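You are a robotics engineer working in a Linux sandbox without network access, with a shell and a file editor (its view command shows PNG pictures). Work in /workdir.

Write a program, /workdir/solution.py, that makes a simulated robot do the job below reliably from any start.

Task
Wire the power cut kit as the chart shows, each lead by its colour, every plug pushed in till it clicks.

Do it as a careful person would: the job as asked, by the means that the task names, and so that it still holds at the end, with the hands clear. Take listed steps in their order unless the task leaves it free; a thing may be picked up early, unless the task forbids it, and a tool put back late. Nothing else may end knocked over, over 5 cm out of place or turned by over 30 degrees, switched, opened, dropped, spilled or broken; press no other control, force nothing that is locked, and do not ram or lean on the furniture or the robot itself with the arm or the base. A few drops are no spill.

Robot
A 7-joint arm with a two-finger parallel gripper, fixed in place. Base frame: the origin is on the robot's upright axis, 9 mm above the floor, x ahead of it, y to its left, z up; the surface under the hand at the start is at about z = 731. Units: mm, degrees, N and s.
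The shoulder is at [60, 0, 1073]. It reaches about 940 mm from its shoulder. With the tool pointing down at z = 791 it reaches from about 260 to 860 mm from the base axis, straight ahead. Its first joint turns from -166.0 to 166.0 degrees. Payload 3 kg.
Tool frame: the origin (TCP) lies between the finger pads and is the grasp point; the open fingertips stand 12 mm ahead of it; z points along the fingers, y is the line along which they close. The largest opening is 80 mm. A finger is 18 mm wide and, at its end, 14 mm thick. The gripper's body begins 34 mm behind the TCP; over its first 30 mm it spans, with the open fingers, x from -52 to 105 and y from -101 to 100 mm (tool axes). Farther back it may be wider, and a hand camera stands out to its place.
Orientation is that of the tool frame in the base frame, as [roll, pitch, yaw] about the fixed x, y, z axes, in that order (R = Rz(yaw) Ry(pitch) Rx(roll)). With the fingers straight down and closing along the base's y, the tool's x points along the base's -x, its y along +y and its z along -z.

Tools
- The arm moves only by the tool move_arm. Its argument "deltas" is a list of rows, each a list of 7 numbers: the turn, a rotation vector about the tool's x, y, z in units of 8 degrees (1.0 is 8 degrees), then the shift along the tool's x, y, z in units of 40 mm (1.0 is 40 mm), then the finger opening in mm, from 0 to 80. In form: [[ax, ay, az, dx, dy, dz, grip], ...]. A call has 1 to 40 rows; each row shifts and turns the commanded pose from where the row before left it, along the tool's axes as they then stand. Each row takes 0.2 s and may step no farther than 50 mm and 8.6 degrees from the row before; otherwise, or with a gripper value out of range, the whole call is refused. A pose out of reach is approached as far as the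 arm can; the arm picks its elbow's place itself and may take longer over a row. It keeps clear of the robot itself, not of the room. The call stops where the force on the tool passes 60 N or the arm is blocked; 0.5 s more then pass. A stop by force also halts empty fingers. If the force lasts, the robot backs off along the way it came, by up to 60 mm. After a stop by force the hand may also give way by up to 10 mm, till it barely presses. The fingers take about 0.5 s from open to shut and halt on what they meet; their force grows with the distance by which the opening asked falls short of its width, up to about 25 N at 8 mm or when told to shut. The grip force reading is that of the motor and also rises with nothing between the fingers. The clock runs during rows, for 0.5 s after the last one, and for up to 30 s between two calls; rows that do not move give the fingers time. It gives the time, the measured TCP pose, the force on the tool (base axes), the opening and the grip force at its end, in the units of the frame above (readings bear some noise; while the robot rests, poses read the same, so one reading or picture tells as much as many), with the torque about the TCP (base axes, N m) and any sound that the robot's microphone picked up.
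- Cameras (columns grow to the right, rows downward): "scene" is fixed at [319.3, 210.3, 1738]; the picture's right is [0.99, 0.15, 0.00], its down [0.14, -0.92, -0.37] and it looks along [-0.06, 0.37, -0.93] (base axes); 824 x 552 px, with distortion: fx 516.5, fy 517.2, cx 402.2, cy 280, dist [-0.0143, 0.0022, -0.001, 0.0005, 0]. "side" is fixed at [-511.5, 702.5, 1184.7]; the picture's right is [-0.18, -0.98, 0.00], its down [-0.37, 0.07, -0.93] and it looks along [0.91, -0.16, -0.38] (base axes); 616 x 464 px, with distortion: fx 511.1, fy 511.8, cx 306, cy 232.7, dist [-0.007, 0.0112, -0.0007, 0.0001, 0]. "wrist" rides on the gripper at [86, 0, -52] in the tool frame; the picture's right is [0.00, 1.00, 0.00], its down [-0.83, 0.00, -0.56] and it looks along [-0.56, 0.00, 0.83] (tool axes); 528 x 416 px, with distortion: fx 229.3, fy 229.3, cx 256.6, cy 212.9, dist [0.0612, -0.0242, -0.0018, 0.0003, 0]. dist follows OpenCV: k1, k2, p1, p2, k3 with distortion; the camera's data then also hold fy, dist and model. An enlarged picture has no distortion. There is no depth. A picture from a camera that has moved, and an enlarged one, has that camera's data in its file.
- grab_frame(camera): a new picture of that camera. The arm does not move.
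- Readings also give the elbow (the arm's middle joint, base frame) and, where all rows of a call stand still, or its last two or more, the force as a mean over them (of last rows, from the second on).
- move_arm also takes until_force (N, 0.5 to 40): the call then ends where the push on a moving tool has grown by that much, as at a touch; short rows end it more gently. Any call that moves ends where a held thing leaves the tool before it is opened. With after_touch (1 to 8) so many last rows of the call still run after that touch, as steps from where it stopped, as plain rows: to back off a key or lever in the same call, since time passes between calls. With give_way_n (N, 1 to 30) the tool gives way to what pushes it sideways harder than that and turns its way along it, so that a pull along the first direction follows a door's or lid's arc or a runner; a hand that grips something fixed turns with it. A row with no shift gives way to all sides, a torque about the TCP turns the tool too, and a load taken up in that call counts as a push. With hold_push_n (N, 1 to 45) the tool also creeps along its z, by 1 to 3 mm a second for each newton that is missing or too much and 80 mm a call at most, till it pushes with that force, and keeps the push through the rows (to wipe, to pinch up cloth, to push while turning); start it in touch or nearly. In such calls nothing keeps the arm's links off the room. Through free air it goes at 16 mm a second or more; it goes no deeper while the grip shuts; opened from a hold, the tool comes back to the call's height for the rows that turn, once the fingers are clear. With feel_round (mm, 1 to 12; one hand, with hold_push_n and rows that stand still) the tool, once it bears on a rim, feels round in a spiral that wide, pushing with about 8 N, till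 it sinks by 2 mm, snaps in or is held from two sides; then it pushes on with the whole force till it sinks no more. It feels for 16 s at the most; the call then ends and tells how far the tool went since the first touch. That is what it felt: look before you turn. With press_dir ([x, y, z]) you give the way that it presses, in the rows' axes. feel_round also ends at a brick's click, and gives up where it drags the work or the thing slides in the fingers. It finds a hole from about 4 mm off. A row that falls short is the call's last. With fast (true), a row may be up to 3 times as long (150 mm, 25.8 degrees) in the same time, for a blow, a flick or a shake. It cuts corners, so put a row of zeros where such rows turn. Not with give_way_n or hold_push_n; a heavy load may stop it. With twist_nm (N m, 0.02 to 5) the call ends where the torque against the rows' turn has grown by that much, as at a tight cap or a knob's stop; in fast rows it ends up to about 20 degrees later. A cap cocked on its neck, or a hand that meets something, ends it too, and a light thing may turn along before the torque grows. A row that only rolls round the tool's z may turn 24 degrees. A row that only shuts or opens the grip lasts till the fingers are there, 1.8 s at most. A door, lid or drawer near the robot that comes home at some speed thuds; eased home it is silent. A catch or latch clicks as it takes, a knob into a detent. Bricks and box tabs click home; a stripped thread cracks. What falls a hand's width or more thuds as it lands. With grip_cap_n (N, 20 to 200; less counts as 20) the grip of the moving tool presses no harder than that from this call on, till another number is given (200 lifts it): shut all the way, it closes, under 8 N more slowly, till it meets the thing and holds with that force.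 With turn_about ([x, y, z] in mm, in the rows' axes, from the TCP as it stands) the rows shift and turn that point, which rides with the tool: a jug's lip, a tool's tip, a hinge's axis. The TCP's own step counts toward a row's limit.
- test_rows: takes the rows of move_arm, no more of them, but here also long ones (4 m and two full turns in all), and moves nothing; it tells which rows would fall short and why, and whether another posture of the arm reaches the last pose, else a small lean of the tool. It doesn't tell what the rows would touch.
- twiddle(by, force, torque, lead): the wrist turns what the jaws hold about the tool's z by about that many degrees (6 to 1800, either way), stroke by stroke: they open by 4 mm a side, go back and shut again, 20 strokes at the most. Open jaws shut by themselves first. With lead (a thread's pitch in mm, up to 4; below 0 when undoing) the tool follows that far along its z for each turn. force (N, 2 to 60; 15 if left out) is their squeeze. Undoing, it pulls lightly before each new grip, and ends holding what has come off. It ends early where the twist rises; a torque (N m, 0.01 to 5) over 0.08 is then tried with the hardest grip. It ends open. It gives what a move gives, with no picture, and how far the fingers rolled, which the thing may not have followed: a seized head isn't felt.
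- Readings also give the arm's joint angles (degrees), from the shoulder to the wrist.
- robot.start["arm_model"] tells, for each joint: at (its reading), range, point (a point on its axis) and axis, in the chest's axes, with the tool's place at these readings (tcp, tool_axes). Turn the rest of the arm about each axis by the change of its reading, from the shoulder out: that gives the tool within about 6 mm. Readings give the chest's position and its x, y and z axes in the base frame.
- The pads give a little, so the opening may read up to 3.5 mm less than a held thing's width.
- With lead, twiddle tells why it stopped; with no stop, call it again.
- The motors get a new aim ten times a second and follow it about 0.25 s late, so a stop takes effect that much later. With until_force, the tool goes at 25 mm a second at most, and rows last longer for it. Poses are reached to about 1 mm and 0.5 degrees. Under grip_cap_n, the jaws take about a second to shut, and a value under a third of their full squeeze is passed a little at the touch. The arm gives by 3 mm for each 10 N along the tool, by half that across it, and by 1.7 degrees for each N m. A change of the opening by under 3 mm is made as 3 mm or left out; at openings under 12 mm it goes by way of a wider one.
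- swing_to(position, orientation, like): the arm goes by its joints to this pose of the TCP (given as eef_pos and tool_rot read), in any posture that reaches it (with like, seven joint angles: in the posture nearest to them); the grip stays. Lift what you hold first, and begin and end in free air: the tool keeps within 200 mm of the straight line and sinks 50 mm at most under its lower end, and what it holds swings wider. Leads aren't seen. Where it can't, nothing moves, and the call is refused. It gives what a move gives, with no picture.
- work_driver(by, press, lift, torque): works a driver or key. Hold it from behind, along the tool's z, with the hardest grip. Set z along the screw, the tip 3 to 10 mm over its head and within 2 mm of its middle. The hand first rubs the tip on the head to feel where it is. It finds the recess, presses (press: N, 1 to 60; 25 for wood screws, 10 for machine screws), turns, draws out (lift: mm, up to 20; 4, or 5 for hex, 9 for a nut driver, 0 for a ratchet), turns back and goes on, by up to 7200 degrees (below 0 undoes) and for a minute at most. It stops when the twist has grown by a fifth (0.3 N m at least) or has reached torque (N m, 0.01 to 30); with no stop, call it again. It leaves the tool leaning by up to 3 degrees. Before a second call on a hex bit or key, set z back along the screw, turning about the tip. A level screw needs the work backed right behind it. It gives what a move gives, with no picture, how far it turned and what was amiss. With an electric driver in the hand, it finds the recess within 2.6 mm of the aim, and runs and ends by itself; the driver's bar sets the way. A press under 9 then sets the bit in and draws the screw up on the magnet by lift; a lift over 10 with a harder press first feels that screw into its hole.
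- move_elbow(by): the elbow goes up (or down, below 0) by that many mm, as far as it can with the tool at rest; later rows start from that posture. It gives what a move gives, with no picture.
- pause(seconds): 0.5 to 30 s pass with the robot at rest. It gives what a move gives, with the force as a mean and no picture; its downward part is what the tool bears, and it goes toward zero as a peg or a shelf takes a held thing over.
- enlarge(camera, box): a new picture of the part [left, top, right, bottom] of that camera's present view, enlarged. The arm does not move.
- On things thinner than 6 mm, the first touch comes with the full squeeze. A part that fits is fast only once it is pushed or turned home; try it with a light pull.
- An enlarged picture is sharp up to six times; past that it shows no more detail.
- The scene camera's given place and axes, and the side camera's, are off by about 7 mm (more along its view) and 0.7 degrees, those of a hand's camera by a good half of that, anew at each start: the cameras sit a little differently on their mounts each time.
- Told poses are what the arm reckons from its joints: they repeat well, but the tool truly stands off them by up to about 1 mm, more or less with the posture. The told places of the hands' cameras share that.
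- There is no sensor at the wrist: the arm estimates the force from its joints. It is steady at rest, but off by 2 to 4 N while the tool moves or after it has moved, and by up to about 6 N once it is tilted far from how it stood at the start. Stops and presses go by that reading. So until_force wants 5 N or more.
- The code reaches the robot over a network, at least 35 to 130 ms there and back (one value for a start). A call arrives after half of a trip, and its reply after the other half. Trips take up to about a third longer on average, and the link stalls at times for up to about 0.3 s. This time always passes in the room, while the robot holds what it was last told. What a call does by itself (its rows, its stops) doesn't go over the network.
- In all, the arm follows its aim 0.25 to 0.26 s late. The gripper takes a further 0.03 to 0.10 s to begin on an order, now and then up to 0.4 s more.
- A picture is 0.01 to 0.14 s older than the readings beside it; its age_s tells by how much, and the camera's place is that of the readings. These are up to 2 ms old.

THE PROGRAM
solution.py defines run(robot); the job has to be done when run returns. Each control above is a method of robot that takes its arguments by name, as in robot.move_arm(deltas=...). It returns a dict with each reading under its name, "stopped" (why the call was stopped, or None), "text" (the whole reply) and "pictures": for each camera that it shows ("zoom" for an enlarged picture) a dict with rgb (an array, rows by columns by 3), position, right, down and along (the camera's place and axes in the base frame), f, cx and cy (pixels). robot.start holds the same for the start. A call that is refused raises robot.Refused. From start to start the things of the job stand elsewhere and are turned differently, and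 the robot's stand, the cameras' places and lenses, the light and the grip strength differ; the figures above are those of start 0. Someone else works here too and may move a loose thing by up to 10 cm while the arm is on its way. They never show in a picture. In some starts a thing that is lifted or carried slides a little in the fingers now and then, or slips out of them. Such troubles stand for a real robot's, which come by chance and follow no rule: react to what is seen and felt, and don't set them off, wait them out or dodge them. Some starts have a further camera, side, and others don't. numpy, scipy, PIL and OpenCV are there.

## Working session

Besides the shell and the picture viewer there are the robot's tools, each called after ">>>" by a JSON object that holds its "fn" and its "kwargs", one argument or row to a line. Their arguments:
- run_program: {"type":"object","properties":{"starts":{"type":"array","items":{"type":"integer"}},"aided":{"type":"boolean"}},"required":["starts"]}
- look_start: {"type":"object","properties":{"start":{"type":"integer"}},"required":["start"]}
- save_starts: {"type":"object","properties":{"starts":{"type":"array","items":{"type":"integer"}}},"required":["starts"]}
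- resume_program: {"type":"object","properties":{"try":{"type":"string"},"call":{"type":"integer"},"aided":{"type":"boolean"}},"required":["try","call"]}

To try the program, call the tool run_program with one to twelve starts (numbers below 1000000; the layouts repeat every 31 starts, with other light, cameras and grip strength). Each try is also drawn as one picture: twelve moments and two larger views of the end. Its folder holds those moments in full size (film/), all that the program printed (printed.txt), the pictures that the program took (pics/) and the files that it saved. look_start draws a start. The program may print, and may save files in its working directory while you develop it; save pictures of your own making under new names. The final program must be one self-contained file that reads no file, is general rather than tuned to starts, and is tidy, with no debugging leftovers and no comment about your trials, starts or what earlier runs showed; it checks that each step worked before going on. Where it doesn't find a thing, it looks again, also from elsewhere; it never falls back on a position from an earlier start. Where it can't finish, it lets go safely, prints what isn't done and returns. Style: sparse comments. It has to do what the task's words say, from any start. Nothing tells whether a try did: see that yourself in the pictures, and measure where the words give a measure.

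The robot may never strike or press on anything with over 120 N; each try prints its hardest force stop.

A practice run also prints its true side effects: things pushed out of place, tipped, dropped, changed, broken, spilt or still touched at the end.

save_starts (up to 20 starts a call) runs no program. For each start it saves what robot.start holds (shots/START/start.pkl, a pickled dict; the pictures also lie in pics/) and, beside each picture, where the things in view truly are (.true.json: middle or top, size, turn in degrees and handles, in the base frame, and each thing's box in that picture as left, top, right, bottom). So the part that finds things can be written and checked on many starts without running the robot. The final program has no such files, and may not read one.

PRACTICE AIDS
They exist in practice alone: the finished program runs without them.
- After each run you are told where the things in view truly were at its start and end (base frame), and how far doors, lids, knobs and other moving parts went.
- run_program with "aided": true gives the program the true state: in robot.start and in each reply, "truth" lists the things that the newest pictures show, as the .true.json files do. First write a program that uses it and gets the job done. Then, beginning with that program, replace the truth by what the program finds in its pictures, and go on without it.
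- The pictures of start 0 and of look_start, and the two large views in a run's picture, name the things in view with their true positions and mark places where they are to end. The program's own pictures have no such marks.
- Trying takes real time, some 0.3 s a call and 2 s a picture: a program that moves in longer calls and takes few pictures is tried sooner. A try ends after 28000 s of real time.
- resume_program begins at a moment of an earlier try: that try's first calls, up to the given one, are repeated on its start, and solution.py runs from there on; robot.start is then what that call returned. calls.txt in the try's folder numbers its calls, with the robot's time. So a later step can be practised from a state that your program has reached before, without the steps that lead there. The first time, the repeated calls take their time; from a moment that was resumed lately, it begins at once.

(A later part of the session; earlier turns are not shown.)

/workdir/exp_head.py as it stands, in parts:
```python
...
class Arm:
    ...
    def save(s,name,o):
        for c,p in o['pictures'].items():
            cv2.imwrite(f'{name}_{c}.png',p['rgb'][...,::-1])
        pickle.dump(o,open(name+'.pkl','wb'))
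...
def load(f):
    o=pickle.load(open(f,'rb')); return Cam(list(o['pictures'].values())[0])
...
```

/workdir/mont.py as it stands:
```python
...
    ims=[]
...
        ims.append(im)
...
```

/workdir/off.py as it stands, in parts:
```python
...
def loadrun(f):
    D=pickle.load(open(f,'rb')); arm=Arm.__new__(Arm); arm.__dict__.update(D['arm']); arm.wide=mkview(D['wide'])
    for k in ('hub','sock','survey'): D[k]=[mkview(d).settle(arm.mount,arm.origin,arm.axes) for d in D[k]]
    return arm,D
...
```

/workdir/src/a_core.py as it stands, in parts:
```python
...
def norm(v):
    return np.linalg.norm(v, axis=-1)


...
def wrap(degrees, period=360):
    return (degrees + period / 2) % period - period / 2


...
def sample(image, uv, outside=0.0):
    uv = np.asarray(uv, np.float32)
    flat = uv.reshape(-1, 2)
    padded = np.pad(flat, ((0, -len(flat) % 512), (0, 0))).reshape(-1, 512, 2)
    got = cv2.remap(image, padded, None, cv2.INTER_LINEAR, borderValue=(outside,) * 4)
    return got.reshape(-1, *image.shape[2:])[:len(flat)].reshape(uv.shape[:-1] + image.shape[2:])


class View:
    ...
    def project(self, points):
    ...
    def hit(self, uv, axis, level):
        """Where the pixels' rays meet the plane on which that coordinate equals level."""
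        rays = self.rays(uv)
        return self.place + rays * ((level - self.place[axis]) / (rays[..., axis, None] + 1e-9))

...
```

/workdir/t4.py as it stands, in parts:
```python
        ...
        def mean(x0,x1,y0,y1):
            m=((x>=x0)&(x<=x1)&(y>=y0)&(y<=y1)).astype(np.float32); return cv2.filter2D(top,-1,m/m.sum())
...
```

```bash
cd /workdir && cat src/b_kit.py && cat src/collect.py && cat off.py && cat t5.py
```

```text
# ---------------------------------------------------------------- finding the sockets

def log_grey(view):
    return np.log(view.rgb.astype(np.float32).mean(2) + 12)


def find_holes(view, radii=(1.3, 1.8, 2.5, 3.5, 5.0)):
    """Pixels and strengths of dark spots that are paler all round."""
    grey = log_grey(view)
    size = grey.shape[::-1]
    best = np.zeros_like(grey)
    for r in radii:
        soft = cv2.GaussianBlur(grey, (0, 0), 0.4 * r)
        for wide, high in ((2.1, 1.7), (2.7, 1.6)):
            ring = [cv2.warpAffine(soft, np.float32([[1, 0, wide * r * np.cos(a)],
                                                     [0, 1, high * r * np.sin(a)]]), size)
                    for a in np.arange(8) * np.pi / 4]
            best = np.maximum(best, np.min(ring, 0) - soft)
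    v, u = np.nonzero((best == cv2.dilate(best, np.ones((7, 7)))) & (best > 0.12))
    order = np.argsort(-best[v, u])[:150]
    return np.c_[u, v][order].astype(float), best[v, u][order]


def find_hub(view, level):
    """The hub's five sockets from left to right, if they are at about that height."""
    uv, strength = find_holes(view)
    if len(uv) < 4:
        return None
    spots, grey = view.hit(uv, 2, level), log_grey(view)
    tree = cKDTree(spots)
    best, found = 0.0, None
    for i, j in tree.query_pairs(3.5 * HUB_PITCH):
        if np.cross(spots[j] - spots[i], spots[i] - view.place)[2] < 0:
            i, j = j, i
        pitch = (spots[j] - spots[i]) / 3
        row = spots[i] + np.arange(5)[:, None] * pitch
        off, index = tree.query(row[:4])
        if norm(pitch) < 0.85 * HUB_PITCH or off.max() > 6:
            continue
        rings = sample(grey, view.project(row - 6 * Z))
        between = sample(grey, view.project(row[:4] + pitch / 2))
        score = strength[index].min()
        if rings.min() - np.median(between) > 0.25 and score > best:
            best, found = score, row
    return found


def hole_centre(view, near):
    """The pixel at the middle of the socket's hole near that point, or None."""
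    grey = view.rgb.astype(np.float32).mean(2)
    steps = np.arange(-48, 49) / 4
    grid = near + steps[None, :, None] * X + steps[:, None, None] * Z
    uv = view.project(grid)
    if not view.shows(uv).all():
        return None
    patch = cv2.GaussianBlur(sample(grey, uv), (0, 0), 1.0)
    close = norm(grid - near) < 4.5
    seed = np.unravel_index(np.where(close, cv2.GaussianBlur(patch, (0, 0), 5), 999).argmin(), close.shape)
    dark, pale = patch[seed], np.percentile(patch[norm(grid - grid[seed]) < 8], 70)
    labels, _ = ndimage.label(patch < dark + 0.4 * (pale - dark))
    hole = grid[labels == labels[seed]]
    width, _, height = np.ptp(hole, axis=0)
    if pale < 1.4 * dark + 5 or not (4 < width < 15.5 and 2.2 < height < 8.5):
        return None
    return view.project(hole.mean(0))


def triangulate(sightings):
    """The point that the (view, pixel) pairs look at."""
    across = [np.eye(3) - np.outer(view.rays(uv), view.rays(uv)) for view, uv in sightings]
    return np.linalg.solve(sum(across), sum(a @ view.place for a, (view, _) in zip(across, sightings)))


def row_frame(points):
    """Axes with x along the points, which are ordered from left to right."""
    along = np.linalg.svd((points - points.mean(0)) * [1, 1, 0])[2][0]
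    along *= np.sign(along @ (points[-1] - points[0]))
    return np.c_[along, np.cross(Z, along), Z]


def pad_corners(grey, camera, opening):
    """Each open pad's rear outer corner, as (place on the tool, pixel)."""
    corners = (PAD_CORNER + Y * opening / 2) * [[1, -1, 1], [1, 1, 1]]

    def match(corner, pixels):
        score = 0
        for run in (12 * Z, -14 * X):
            line = camera.project(corner + np.linspace(0.2, 1, 10)[:, None] * run)
            out = unit((line[-1] - line[0])[::-1] * [1, -1])
            out *= 1.2 * np.sign(out[0] * corner[1])
            edge = pixels[:, None] + line - camera.project(corner)
            step = sample(grey, edge + out) - sample(grey, edge - out)
            score = score + np.sqrt(np.maximum(step, 0)).sum(1)
        return score

    def lattice(*steps):
        return np.stack(np.meshgrid(*steps), -1).reshape(-1, len(steps))

    across, fine = np.arange(-10, 10.1, 0.4), np.arange(-2.5, 2.51, 0.05)
    shifts = lattice(across, across, np.arange(-16, 16.1)) @ camera.axes.T
    shift = shifts[sum(match(c, camera.project(c + shifts)) for c in corners).argmax()]
    tries = [camera.project(c + shift) + lattice(fine, fine) for c in corners]
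    return [(c, t[match(c, t).argmax()]) for c, t in zip(corners, tries)]


def adjust(arm, tracks, pads):
    """Solves for the wrist camera's mounting error and the tracked points together."""
    views = {id(view): view for track in tracks for view, _ in track}.values()

    def misfit(guess):
        mount, points = guess[:6], guess[6:].reshape(-1, 3)
        for view in views:
            view.settle(mount, arm.origin, arm.axes)
        camera = arm.camera(mount=mount)
        parts = [(view.project(p) - uv) / view.focal * norm(p - view.place) / 0.4
                 for p, track in zip(points, tracks) for view, uv in track]
        parts += [(camera.project(p) - uv) / 0.5 for p, uv in pads] * 8
        return np.concatenate(parts + [mount[:3] / 4, mount[3:] / 0.4])

    start = np.r_[arm.mount, np.ravel([triangulate(track) for track in tracks])]
    solved = least_squares(misfit, start, loss="soft_l1", max_nfev=40)
    return solved.x[:6], solved.x[6:].reshape(-1, 3), solved.fun


def locate_hub(arm):
    """Looks round for the hub and sets the arm's frame roughly on it."""
    scene = View(arm.robot.start["pictures"]["scene"])
    first = heading(scene.hit(scene.centre, 2, ROUGH_TABLE))
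    level = ROUGH_TABLE + SOCKET_HEIGHT
    for offset in (0, -15, 15, -35, 35, 60, -60, -90):
        bearings = np.linspace(heading(arm.aim[0]), first + offset, 4)[1:]
        arm.move(*[(turn(Z, b) @ [0, 480, level + 210], hand(b, 5)) for b in bearings])
        row = find_hub(arm.look(), level)
        if row is None:
            row = find_hub(arm.look(turn(Z, bearings[-1]) @ [0, 760, level], 1.8), level)
        if row is None:
            continue
        axes, views, rows = row_frame(row), [], []
        for x in (-70, 70):
            arm.move((row[2] + axes @ [x, -160, 150], axes @ hand(0, 8)))
            views.append(arm.look())
            rows.append(find_hub(views[-1], level))
        if all(r is not None for r in rows):
            row = np.array([triangulate([(v, v.project(r[i])) for v, r in zip(views, rows)])
                            for i in range(5)])
            arm.reframe(row.mean(0) - SOCKET_HEIGHT * Z, row_frame(row))
            return views
    raise Trouble("the hub was not found")


def socket_tracks(views):
    """Sightings of the holes along the devices' fronts, grouped by socket from left to right."""
    seen = []
    for view in views:
        uv, strength = find_holes(view)
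        for spot in view.hit(uv[strength > 0.2], 1, 0.0) if (strength > 0.2).any() else ():
            slant = abs(spot[0] - view.place[0]) / abs(view.place[1])
            if abs(spot[2] - SOCKET_HEIGHT) < 9 and slant < 0.85:
                pixel = hole_centre(view, spot)
                if pixel is not None:
                    seen.append((view.hit(pixel, 1, 0.0)[0], view, pixel))
    seen.sort(key=lambda s: s[0])
    tracks, last = [], -np.inf
    for x, view, pixel in seen:
        if x - last > 14:
            tracks.append({})
        tracks[-1][id(view)], last = (view, pixel), x
    tracks = [list(t.values()) for t in tracks if len(t) > 1]
    return [t for t in tracks if norm((triangulate(t) - SOCKET_HEIGHT * Z) / [np.inf, 20, 9]) < 1]

import pickle,time
np.set_printoptions(precision=2,suppress=True,linewidth=200)
def run(robot):
    t0=time.time()
    arm=Arm(robot); D={'truth':robot.start.get('truth')}
    def pack(vs): return [dict(v.__dict__) for v in vs]
    D['hub']=pack(locate_hub(arm))
    vs=[]
    for x,y,z,yaw,tilt in [(170,-110,110,0,20),(290,-110,110,0,20),(230,-130,150,0,12),(60,-80,100,0,20),(-60,-80,100,0,20),(-180,-110,110,0,20),(-280,-110,110,0,20)]:
        arm.move((np.array([x,y,z]),hand(yaw,tilt))); vs.append(arm.look())
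    D['sock']=pack(vs); vs=[]
    for i,x in enumerate(np.arange(-385,386,110)):
        y,z,tilt=[(-110,170,-12),(-210,160,0)][[1,0,1,0,1,0,0,1][i]]
        ok=arm.move((np.array([x,y,z]),hand(0,tilt))); vs.append(arm.look())
        if not ok or norm(arm.pose[0]-[x,y,z])>5: print(x,arm.pose[0])
    D['survey']=pack(vs)
    D['arm']={k:v for k,v in arm.__dict__.items() if k not in('robot','wide')}; D['wide']=dict(arm.wide.__dict__)
    pickle.dump(D,open('data.pkl','wb')); print(time.time()-t0)
import glob,pickle,json,sys,time
exec(''.join(open(f).read() for f in sorted(glob.glob('/workdir/src/[a-z]_*.py'))))
from mont import mont
np.set_printoptions(precision=2,suppress=True,linewidth=200)
def mkview(d):
    v=View.__new__(View); v.__dict__.update(d); return v
def loadrun(f):
    D=pickle.load(open(f,'rb')); arm=Arm.__new__(Arm); arm.__dict__.update(D['arm']); arm.wide=mkview(D['wide'])
    for k in ('hub','sock','survey'): D[k]=[mkview(d).settle(arm.mount,arm.origin,arm.axes) for d in D[k]]
    return arm,D
def true_plugs(arm,truth):
    out=[]
    for t in truth:
        if 'plug' in t['name']:
            g=turn(Z,t['yaw'])@Y@arm.axes
            if g[1]<0: g=-g
            out.append((t['name'].split()[0],(np.array(t['centre'])-arm.origin)@arm.axes,g,t['size']))
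    return out
from off import *
EST=[]
for f in sorted(glob.glob('runs/01[01]*/data.pkl')):
    arm,D=loadrun(f); t=time.time()
    vs=D['hub']+D['sock']
    tr=socket_tracks(vs)
    pads=pad_corners(np.mean([v.rgb.mean(2) for v in vs],0).astype(np.float32),arm.camera(),80)
    m,P,r=adjust(arm,tr,pads)
    arm.mount=m; ax=row_frame(P); o=P[4]-40*Z; arm.reframe(o,ax); P=(P-o)@ax
    for v in vs+D['survey']: v.settle(m,arm.origin,arm.axes)
    tr=[[(v,hole_centre(v,p)) for v in vs+D['survey'] if unit(p-v.place)[1]>.55] for p in P]
    tr=[[s for s in t if s[1] is not None] for t in tr]
    m2,P2,r2=adjust(arm,tr,pads)
    tz=np.median([t['foot_top_z'][0] for t in D['truth'] if 'plug' in t['name']])
    print(f,[len(t) for t in tr],m,m2,np.std(r2).round(2),r2[-10:-6],'%.1f'%(time.time()-t)); print('   x',P2[:,0].round(),'y',P2[:,1].round(1),'z',(P2[:,2]+arm.origin[2]-tz).round(1))
    EST.append(m2)
    arm.mount=m2; o=P2[4]*[1,1,0]+Z*(tz-arm.origin[2]); ax=row_frame(P2); arm.reframe(o,ax)
    for v in D['survey']: v.settle(m2,arm.origin,arm.axes)
    pickle.dump(dict(arm={k:v for k,v in arm.__dict__.items() if k!='wide'},wide=D['wide'],hub=[],sock=[v.__dict__ for v in vs],survey=[v.__dict__ for v in D['survey']],truth=D['truth'],sockets=(P2-o)@ax),open('v/cal_%s.pkl'%f.split('start')[1].split('/')[0],'wb'))
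print(np.mean(EST,0),np.std(EST,0))
```

```bash
cd /workdir && cat t6.py t7.py; cat mont.py; ls v | head -80; python3 -c "
from off import *
arm,D=loadrun('v/cal_0.pkl')
print([t for t in D['truth'] if 'red' in t['name']])
print(D['sockets'])
from PIL import Image
fs=[]
for i,v in enumerate(D['survey']):
    Image.fromarray(v.rgb).save(f'v/s{i}.png'); fs.append(f'v/s{i}.png')
"; python3 mont.py v/m.jpg 3 528 v/s[0-7].png
```

```text
from off import *
ims=[]
for f in sorted(glob.glob('v/cal_*.pkl')):
    arm,D=loadrun(f); im=D['survey'][3].rgb[:290,:,::-1].copy(); cv2.putText(im,f,(3,14),0,.5,(0,255,255)); ims.append(im)
mont(ims,'v/a.jpg',3,640)
from off import *
A={c:[] for c in COLOURS+('table',)}
for f in sorted(glob.glob('v/cal_*.pkl')):
    arm,D=loadrun(f)
    v=D['sock'][5]; wb=np.median(sample(v.rgb.astype(np.float32),v.project(np.array([p+d*6.5*Z for p in D['sockets'][3:7] for d in(-1,1)]))),0); wb/=wb.mean()
    for c,p,g,sz in true_plugs(arm,D['truth']):
        for v in D['survey']:
            uv=v.project(p+Z*6)
            if not v.shows(uv,10) or uv[1]>270 or abs(uv[0]-256)>170: continue
            col=sample(v.rgb.astype(np.float32),uv); bg=sample(cv2.medianBlur(v.rgb,51).astype(np.float32),uv)
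            hsv=lambda k: cv2.cvtColor((k/wb).astype(np.float32).reshape(1,1,3)/255,cv2.COLOR_RGB2HSV)[0,0]
            h=hsv(col); h[0]=wrap(h[0]-90)+90; A[c].append(np.r_[h,col/bg]); h=hsv(bg); h[0]=wrap(h[0]);A['table'].append(np.r_[h,col/bg])
    print(f,wb,np.median(A['table'][-20:],0)[:3],np.median(A['white'][-4:],0)[1:])
for c in A: print(c);print(np.percentile(A[c],[1,10,50,90,99],axis=0))
import sys,cv2,numpy as np
def mont(files,out,cols=3,w=620):
    ims=[]
    for f in files:
        im=cv2.imread(f) if isinstance(f,str) else f
        h=int(im.shape[0]*w/im.shape[1]); im=cv2.resize(im,(w,h),interpolation=cv2.INTER_AREA)
        if isinstance(f,str): cv2.putText(im,'/'.join(f.split('/')[-3:]),(3,14),0,0.45,(0,255,255),1)
        ims.append(im)
    H=max(i.shape[0] for i in ims)
    ims=[np.pad(i,((0,H-i.shape[0]),(0,0),(0,0))) for i in ims]
    while len(ims)%cols: ims.append(ims[0]*0)
    cv2.imwrite(out,np.vstack([np.hstack(ims[i:i+cols]) for i in range(0,len(ims),cols)]))
if __name__=='__main__':
    mont(sys.argv[4:],sys.argv[1],int(sys.argv[2]),int(sys.argv[3]))
a.jpg
b.jpg
c.jpg
cal_0.pkl
cal_1.pkl
cal_13.pkl
cal_14.pkl
cal_17.pkl
cal_19.pkl
cal_22.pkl
cal_29.pkl
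cal_3.pkl
cal_4.pkl
cal_6.pkl
cal_9.pkl
[{'name': 'red lead', 'centre': [10.0, 709.0, 733.0], 'corners': [[-35.0, 750.0, 733.0], [-55.0, 695.0, 733.0], [41.0, 673.0, 733.0], [111.0, 748.0, 737.0]], 'top_z': 737.0}, {'name': 'red plug', 'centre': [27.0, 779.0, 737.0], 'size': [13.0, 12.0, 45.0], 'yaw': -68.0, 'tilt': 90, 'foot_top_z': [731.0, 743.0]}, {'name': 'red plug', 'centre': [126.0, 762.0, 737.0], 'size': [13.0, 12.0, 45.0], 'yaw': -46.0, 'tilt': 90, 'foot_top_z': [731.0, 743.0]}]
[[-284.91    0.64   39.32]
 [-178.01    0.35   39.37]
 [ -83.86    0.24   39.29]
 [ -41.98    0.01   39.38]
 [   0.      0.     39.24]
 [  41.94   -0.02   39.2 ]
 [  83.91   -0.32   39.34]
 [ 157.17   -0.22   39.12]
 [ 225.2    -0.46   39.1 ]
 [ 318.49    1.48   36.75]]
```

View /workdir/v/m.jpg

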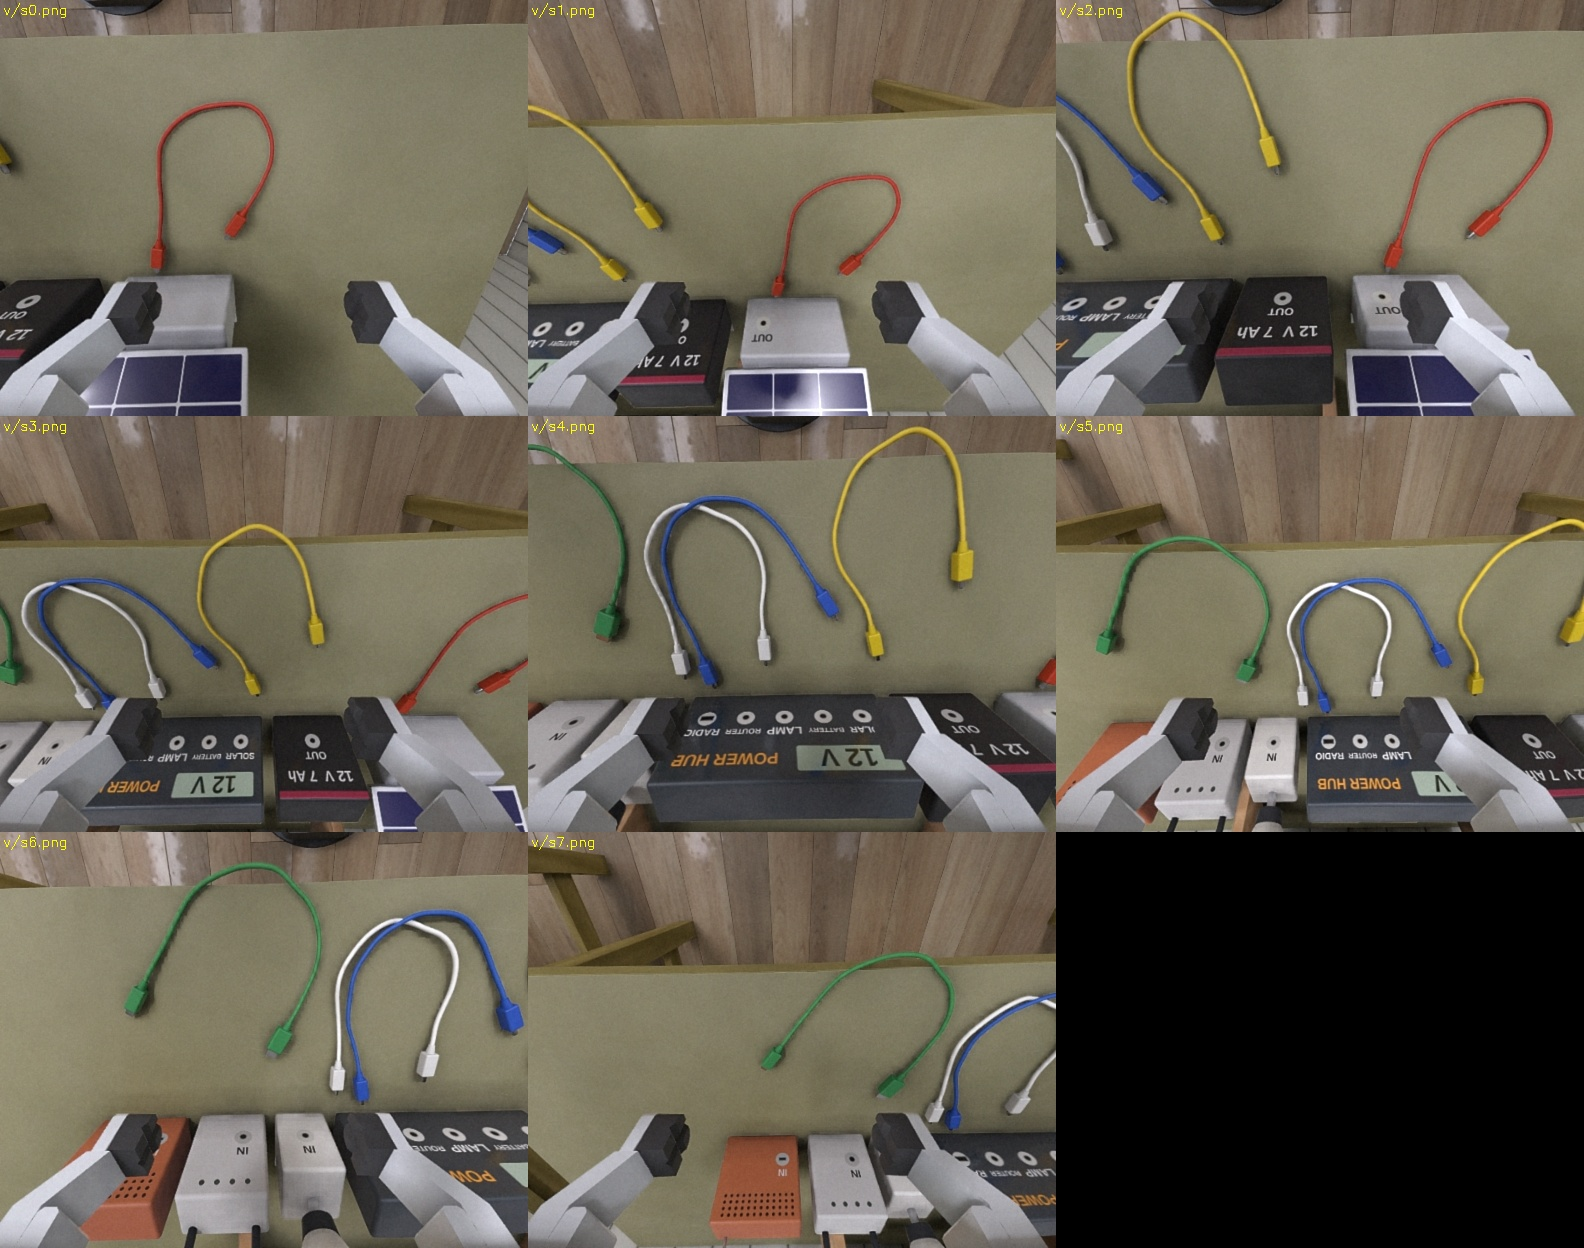

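```bash
cd /workdir && cat > src/c_leads.py <<'EOF'


# ---------------------------------------------------------------- finding the leads

# Hue, the hue's leeway and the least saturation.
HUES = {"yellow": (48, 14, 0.52), "red": (0, 20, 0.45), "blue": (220, 30, 0.35), "green": (135, 35, 0.3)}


def white_balance(view, sockets):
    rings = np.concatenate([sockets + 6.5 * Z, sockets - 6.5 * Z])
    colour = np.median(sample(view.rgb.astype(np.float32), view.project(rings)), 0)
    return colour / colour.mean()


def backdrop(logs, usable, size):
    """The table's smooth colour with the leads left out."""
    weight = usable & (norm(logs - np.median(logs[usable], 0)) < 0.6)
    for leeway in (0.3, 0.18, 0.12, 0.0):
        stack = np.dstack([logs, np.ones_like(weight)]).astype(np.float32) * (weight[..., None] + np.float32(1e-3))
        small = cv2.GaussianBlur(cv2.resize(stack, None, fx=0.25, fy=0.25, interpolation=cv2.INTER_AREA),
                                 (0, 0), size / 4)
        smooth = cv2.resize(small[..., :3] / small[..., 3:], logs.shape[1::-1])
        weight = usable & (norm(logs - smooth) < leeway)
    return smooth


def paint(view, white, finger_row):
    """Gives the view a signed distance to each colour's outline, in radians."""
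    uv = np.indices(view.rgb.shape[1::-1]).T
    spots = view.hit(uv, 2, 0.0)
    view.clear = (spots[..., 1] < -3) & ((uv[..., 1] - view.centre[1]) / view.focal[1] < finger_row)
    rgb = cv2.GaussianBlur((view.rgb / white).astype(np.float32), (0, 0), 0.6) + 2
    hue, saturation, _ = cv2.split(cv2.cvtColor(rgb, cv2.COLOR_RGB2HSV))
    logs = np.log(rgb)
    table = backdrop(logs, view.clear & (spots[..., 1] > -215) & (saturation < 0.45), view.focal[0] * 0.06)
    gain = logs - table
    masks = {c: (abs(wrap(hue - h)) < leeway) & (saturation > s) for c, (h, leeway, s) in HUES.items()}
    tint = table.mean(2, keepdims=True) - table
    paler = (cv2.GaussianBlur(gain, (0, 0), 0.8) * tint).sum(2) / ((tint ** 2).sum(2) + 0.004)
    masks["white"] = (saturation < 0.25) & ((gain.mean(2) > 0.15) | (paler > 0.5) & (gain.mean(2) > -0.45))
    view.masks = masks
EOF
cat > t8.py <<'EOF'
from off import *
ims=[]
PAL=dict(yellow=(0,255,255),red=(0,0,255),white=(255,255,255),blue=(255,80,0),green=(0,200,0))
for s in sys.argv[2:]:
    arm,D=loadrun(f'v/cal_{s}.pkl')
    wb=white_balance(D['sock'][5],D['sockets'][3:7])
    v=D['survey'][int(sys.argv[1])]; t=time.time(); paint(v,wb,0.25); print(time.time()-t)
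    o=np.zeros_like(v.rgb); o[~v.clear]=60
    for c,m in v.masks.items(): o[m&v.clear]=PAL[c]
    ims+= [v.rgb[:290,:,::-1].copy(),o[:290]]
mont(ims,'v/a.jpg',4,480)
EOF
python3 t8.py 4 0 1 3 4 6 9 13 14 17 19 22 29
```

```text
0.09497570991516113
0.08277535438537598
0.08070158958435059
0.07989382743835449
0.08081769943237305
0.07821011543273926
0.07773327827453613
0.0830996036529541
0.08104825019836426
0.0824427604675293
0.08458924293518066
0.07897257804870605
```

View /workdir/v/a.jpg

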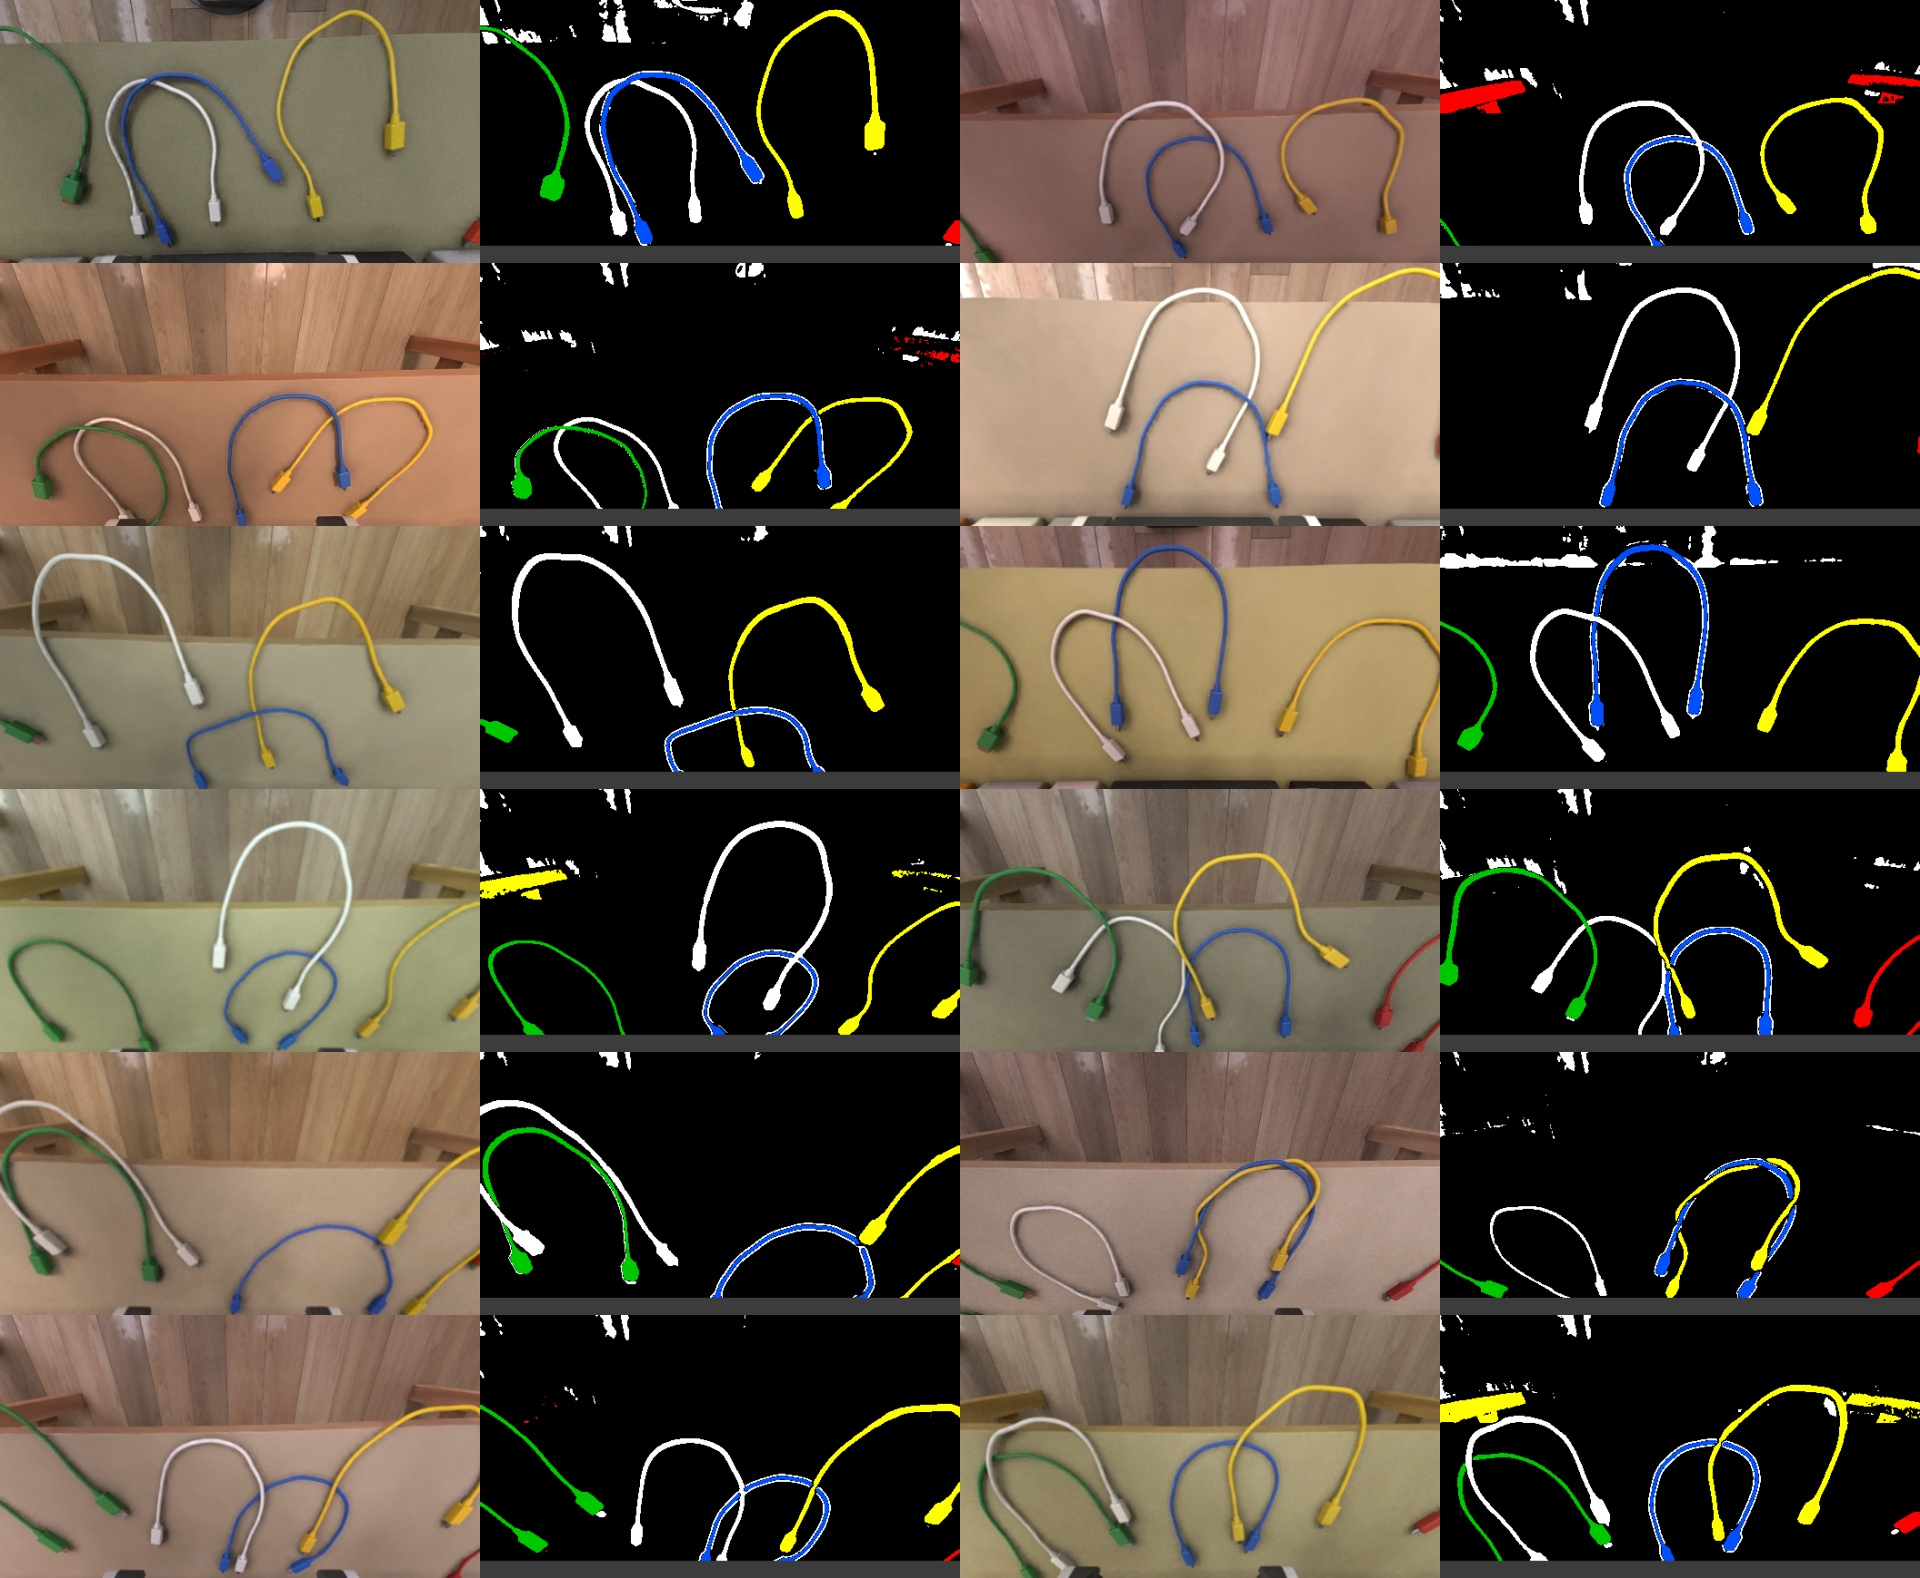

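```bash
cd /workdir && ls shots/0 shots/0/pics; python3 -c "
import json,glob,numpy as np
for s in range(31):
    T={}
    for f in glob.glob(f'shots/{s}/**/*.true.json',recursive=True):
        J=json.load(open(f)); J=J if isinstance(J,list) else J.get('things',J)
        for t in J:
            if 'plug' in t['name']: T[tuple(t['centre'])]=t
    z=np.median([t['foot_top_z'][0] for t in T.values()])
    print(s,len(T),sorted(set((t['name'][0],)+tuple(int(x) for x in t['size']) for t in T.values() if t['name'][0] in 'rg')),[(t['name'][0],t['tilt'],[int(a-z) for a in t['foot_top_z']]) for t in T.values() if t['tilt']<87 or t['foot_top_z'][1]-z>14])
"
```

```text
shots/0:
pics
start.pkl

shots/0/pics:
000_scene.json
000_scene.png
000_scene.true.json
000_side.json
000_side.png
000_side.true.json
000_wrist.json
000_wrist.png
000_wrist.true.json
0 10 [('g', 12, 11, 40), ('g', 17, 12, 45), ('r', 13, 12, 45)] []
1 10 [('g', 14, 13, 44), ('g', 16, 11, 42), ('r', 12, 11, 42)] []
2 10 [('g', 12, 11, 40), ('g', 16, 11, 42), ('r', 12, 11, 43)] [('r', 99, [-1, 17])]
3 10 [('g', 14, 13, 46), ('g', 16, 11, 43), ('r', 12, 11, 43)] []
4 10 [('g', 12, 11, 40), ('g', 16, 11, 43), ('r', 12, 11, 43)] []
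5 10 [('g', 13, 12, 44), ('g', 17, 12, 45), ('r', 13, 12, 45)] []
6 10 [('g', 14, 13, 46), ('g', 16, 12, 44), ('r', 13, 12, 44)] []
7 10 [('g', 12, 11, 40), ('g', 16, 11, 42), ('r', 12, 11, 43)] []
8 10 [('g', 14, 13, 45), ('g', 16, 11, 42), ('r', 12, 11, 42)] []
9 10 [('g', 13, 12, 41), ('g', 17, 12, 45), ('r', 13, 12, 45)] []
10 10 [('g', 13, 12, 44), ('g', 17, 12, 44), ('r', 13, 12, 44)] []
11 10 [('g', 14, 13, 45), ('g', 17, 12, 44), ('r', 13, 12, 45)] []
12 10 [('g', 13, 12, 41), ('g', 16, 11, 43), ('r', 12, 11, 43)] []
13 10 [('g', 12, 11, 40), ('g', 16, 11, 42), ('r', 12, 11, 42)] []
14 10 [('g', 12, 11, 40), ('g', 17, 12, 45), ('r', 13, 12, 45)] []
15 10 [('g', 14, 13, 44), ('g', 16, 11, 43), ('r', 12, 11, 43)] []
16 10 [('g', 12, 12, 41), ('g', 16, 11, 42), ('r', 12, 11, 42)] []
17 10 [('g', 13, 12, 43), ('g', 17, 12, 44), ('r', 13, 12, 44)] []
18 10 [('g', 14, 12, 44), ('g', 16, 11, 42), ('r', 12, 11, 42)] []
19 10 [('g', 14, 13, 45), ('g', 16, 11, 42), ('r', 12, 11, 43)] [('b', 86, [0, 14])]
20 10 [('g', 13, 12, 42), ('g', 16, 11, 42), ('r', 12, 11, 42)] []
21 10 [('g', 13, 12, 43), ('g', 16, 11, 43), ('r', 12, 11, 44)] []
22 10 [('g', 14, 13, 44), ('g', 16, 11, 42), ('r', 12, 11, 42)] []
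23 10 [('g', 13, 12, 43), ('g', 17, 12, 45), ('r', 13, 12, 45)] []
24 10 [('g', 12, 11, 40), ('g', 16, 11, 42), ('r', 12, 11, 43)] [('y', 80, [-2, 17])]
25 10 [('g', 14, 13, 44), ('g', 16, 11, 42), ('r', 12, 11, 42)] []
26 10 [('g', 13, 12, 44), ('g', 16, 11, 43), ('r', 12, 11, 44)] []
27 10 [('g', 13, 12, 44), ('g', 16, 11, 42), ('r', 12, 11, 42)] []
28 10 [('g', 13, 12, 44), ('g', 17, 12, 45), ('r', 13, 12, 45)] [('w', 86, [-1, 14])]
29 10 [('g', 12, 11, 40), ('g', 17, 12, 45), ('r', 13, 12, 45)] []
30 10 [('g', 14, 13, 46), ('g', 16, 11, 43), ('r', 12, 11, 43)] []
```

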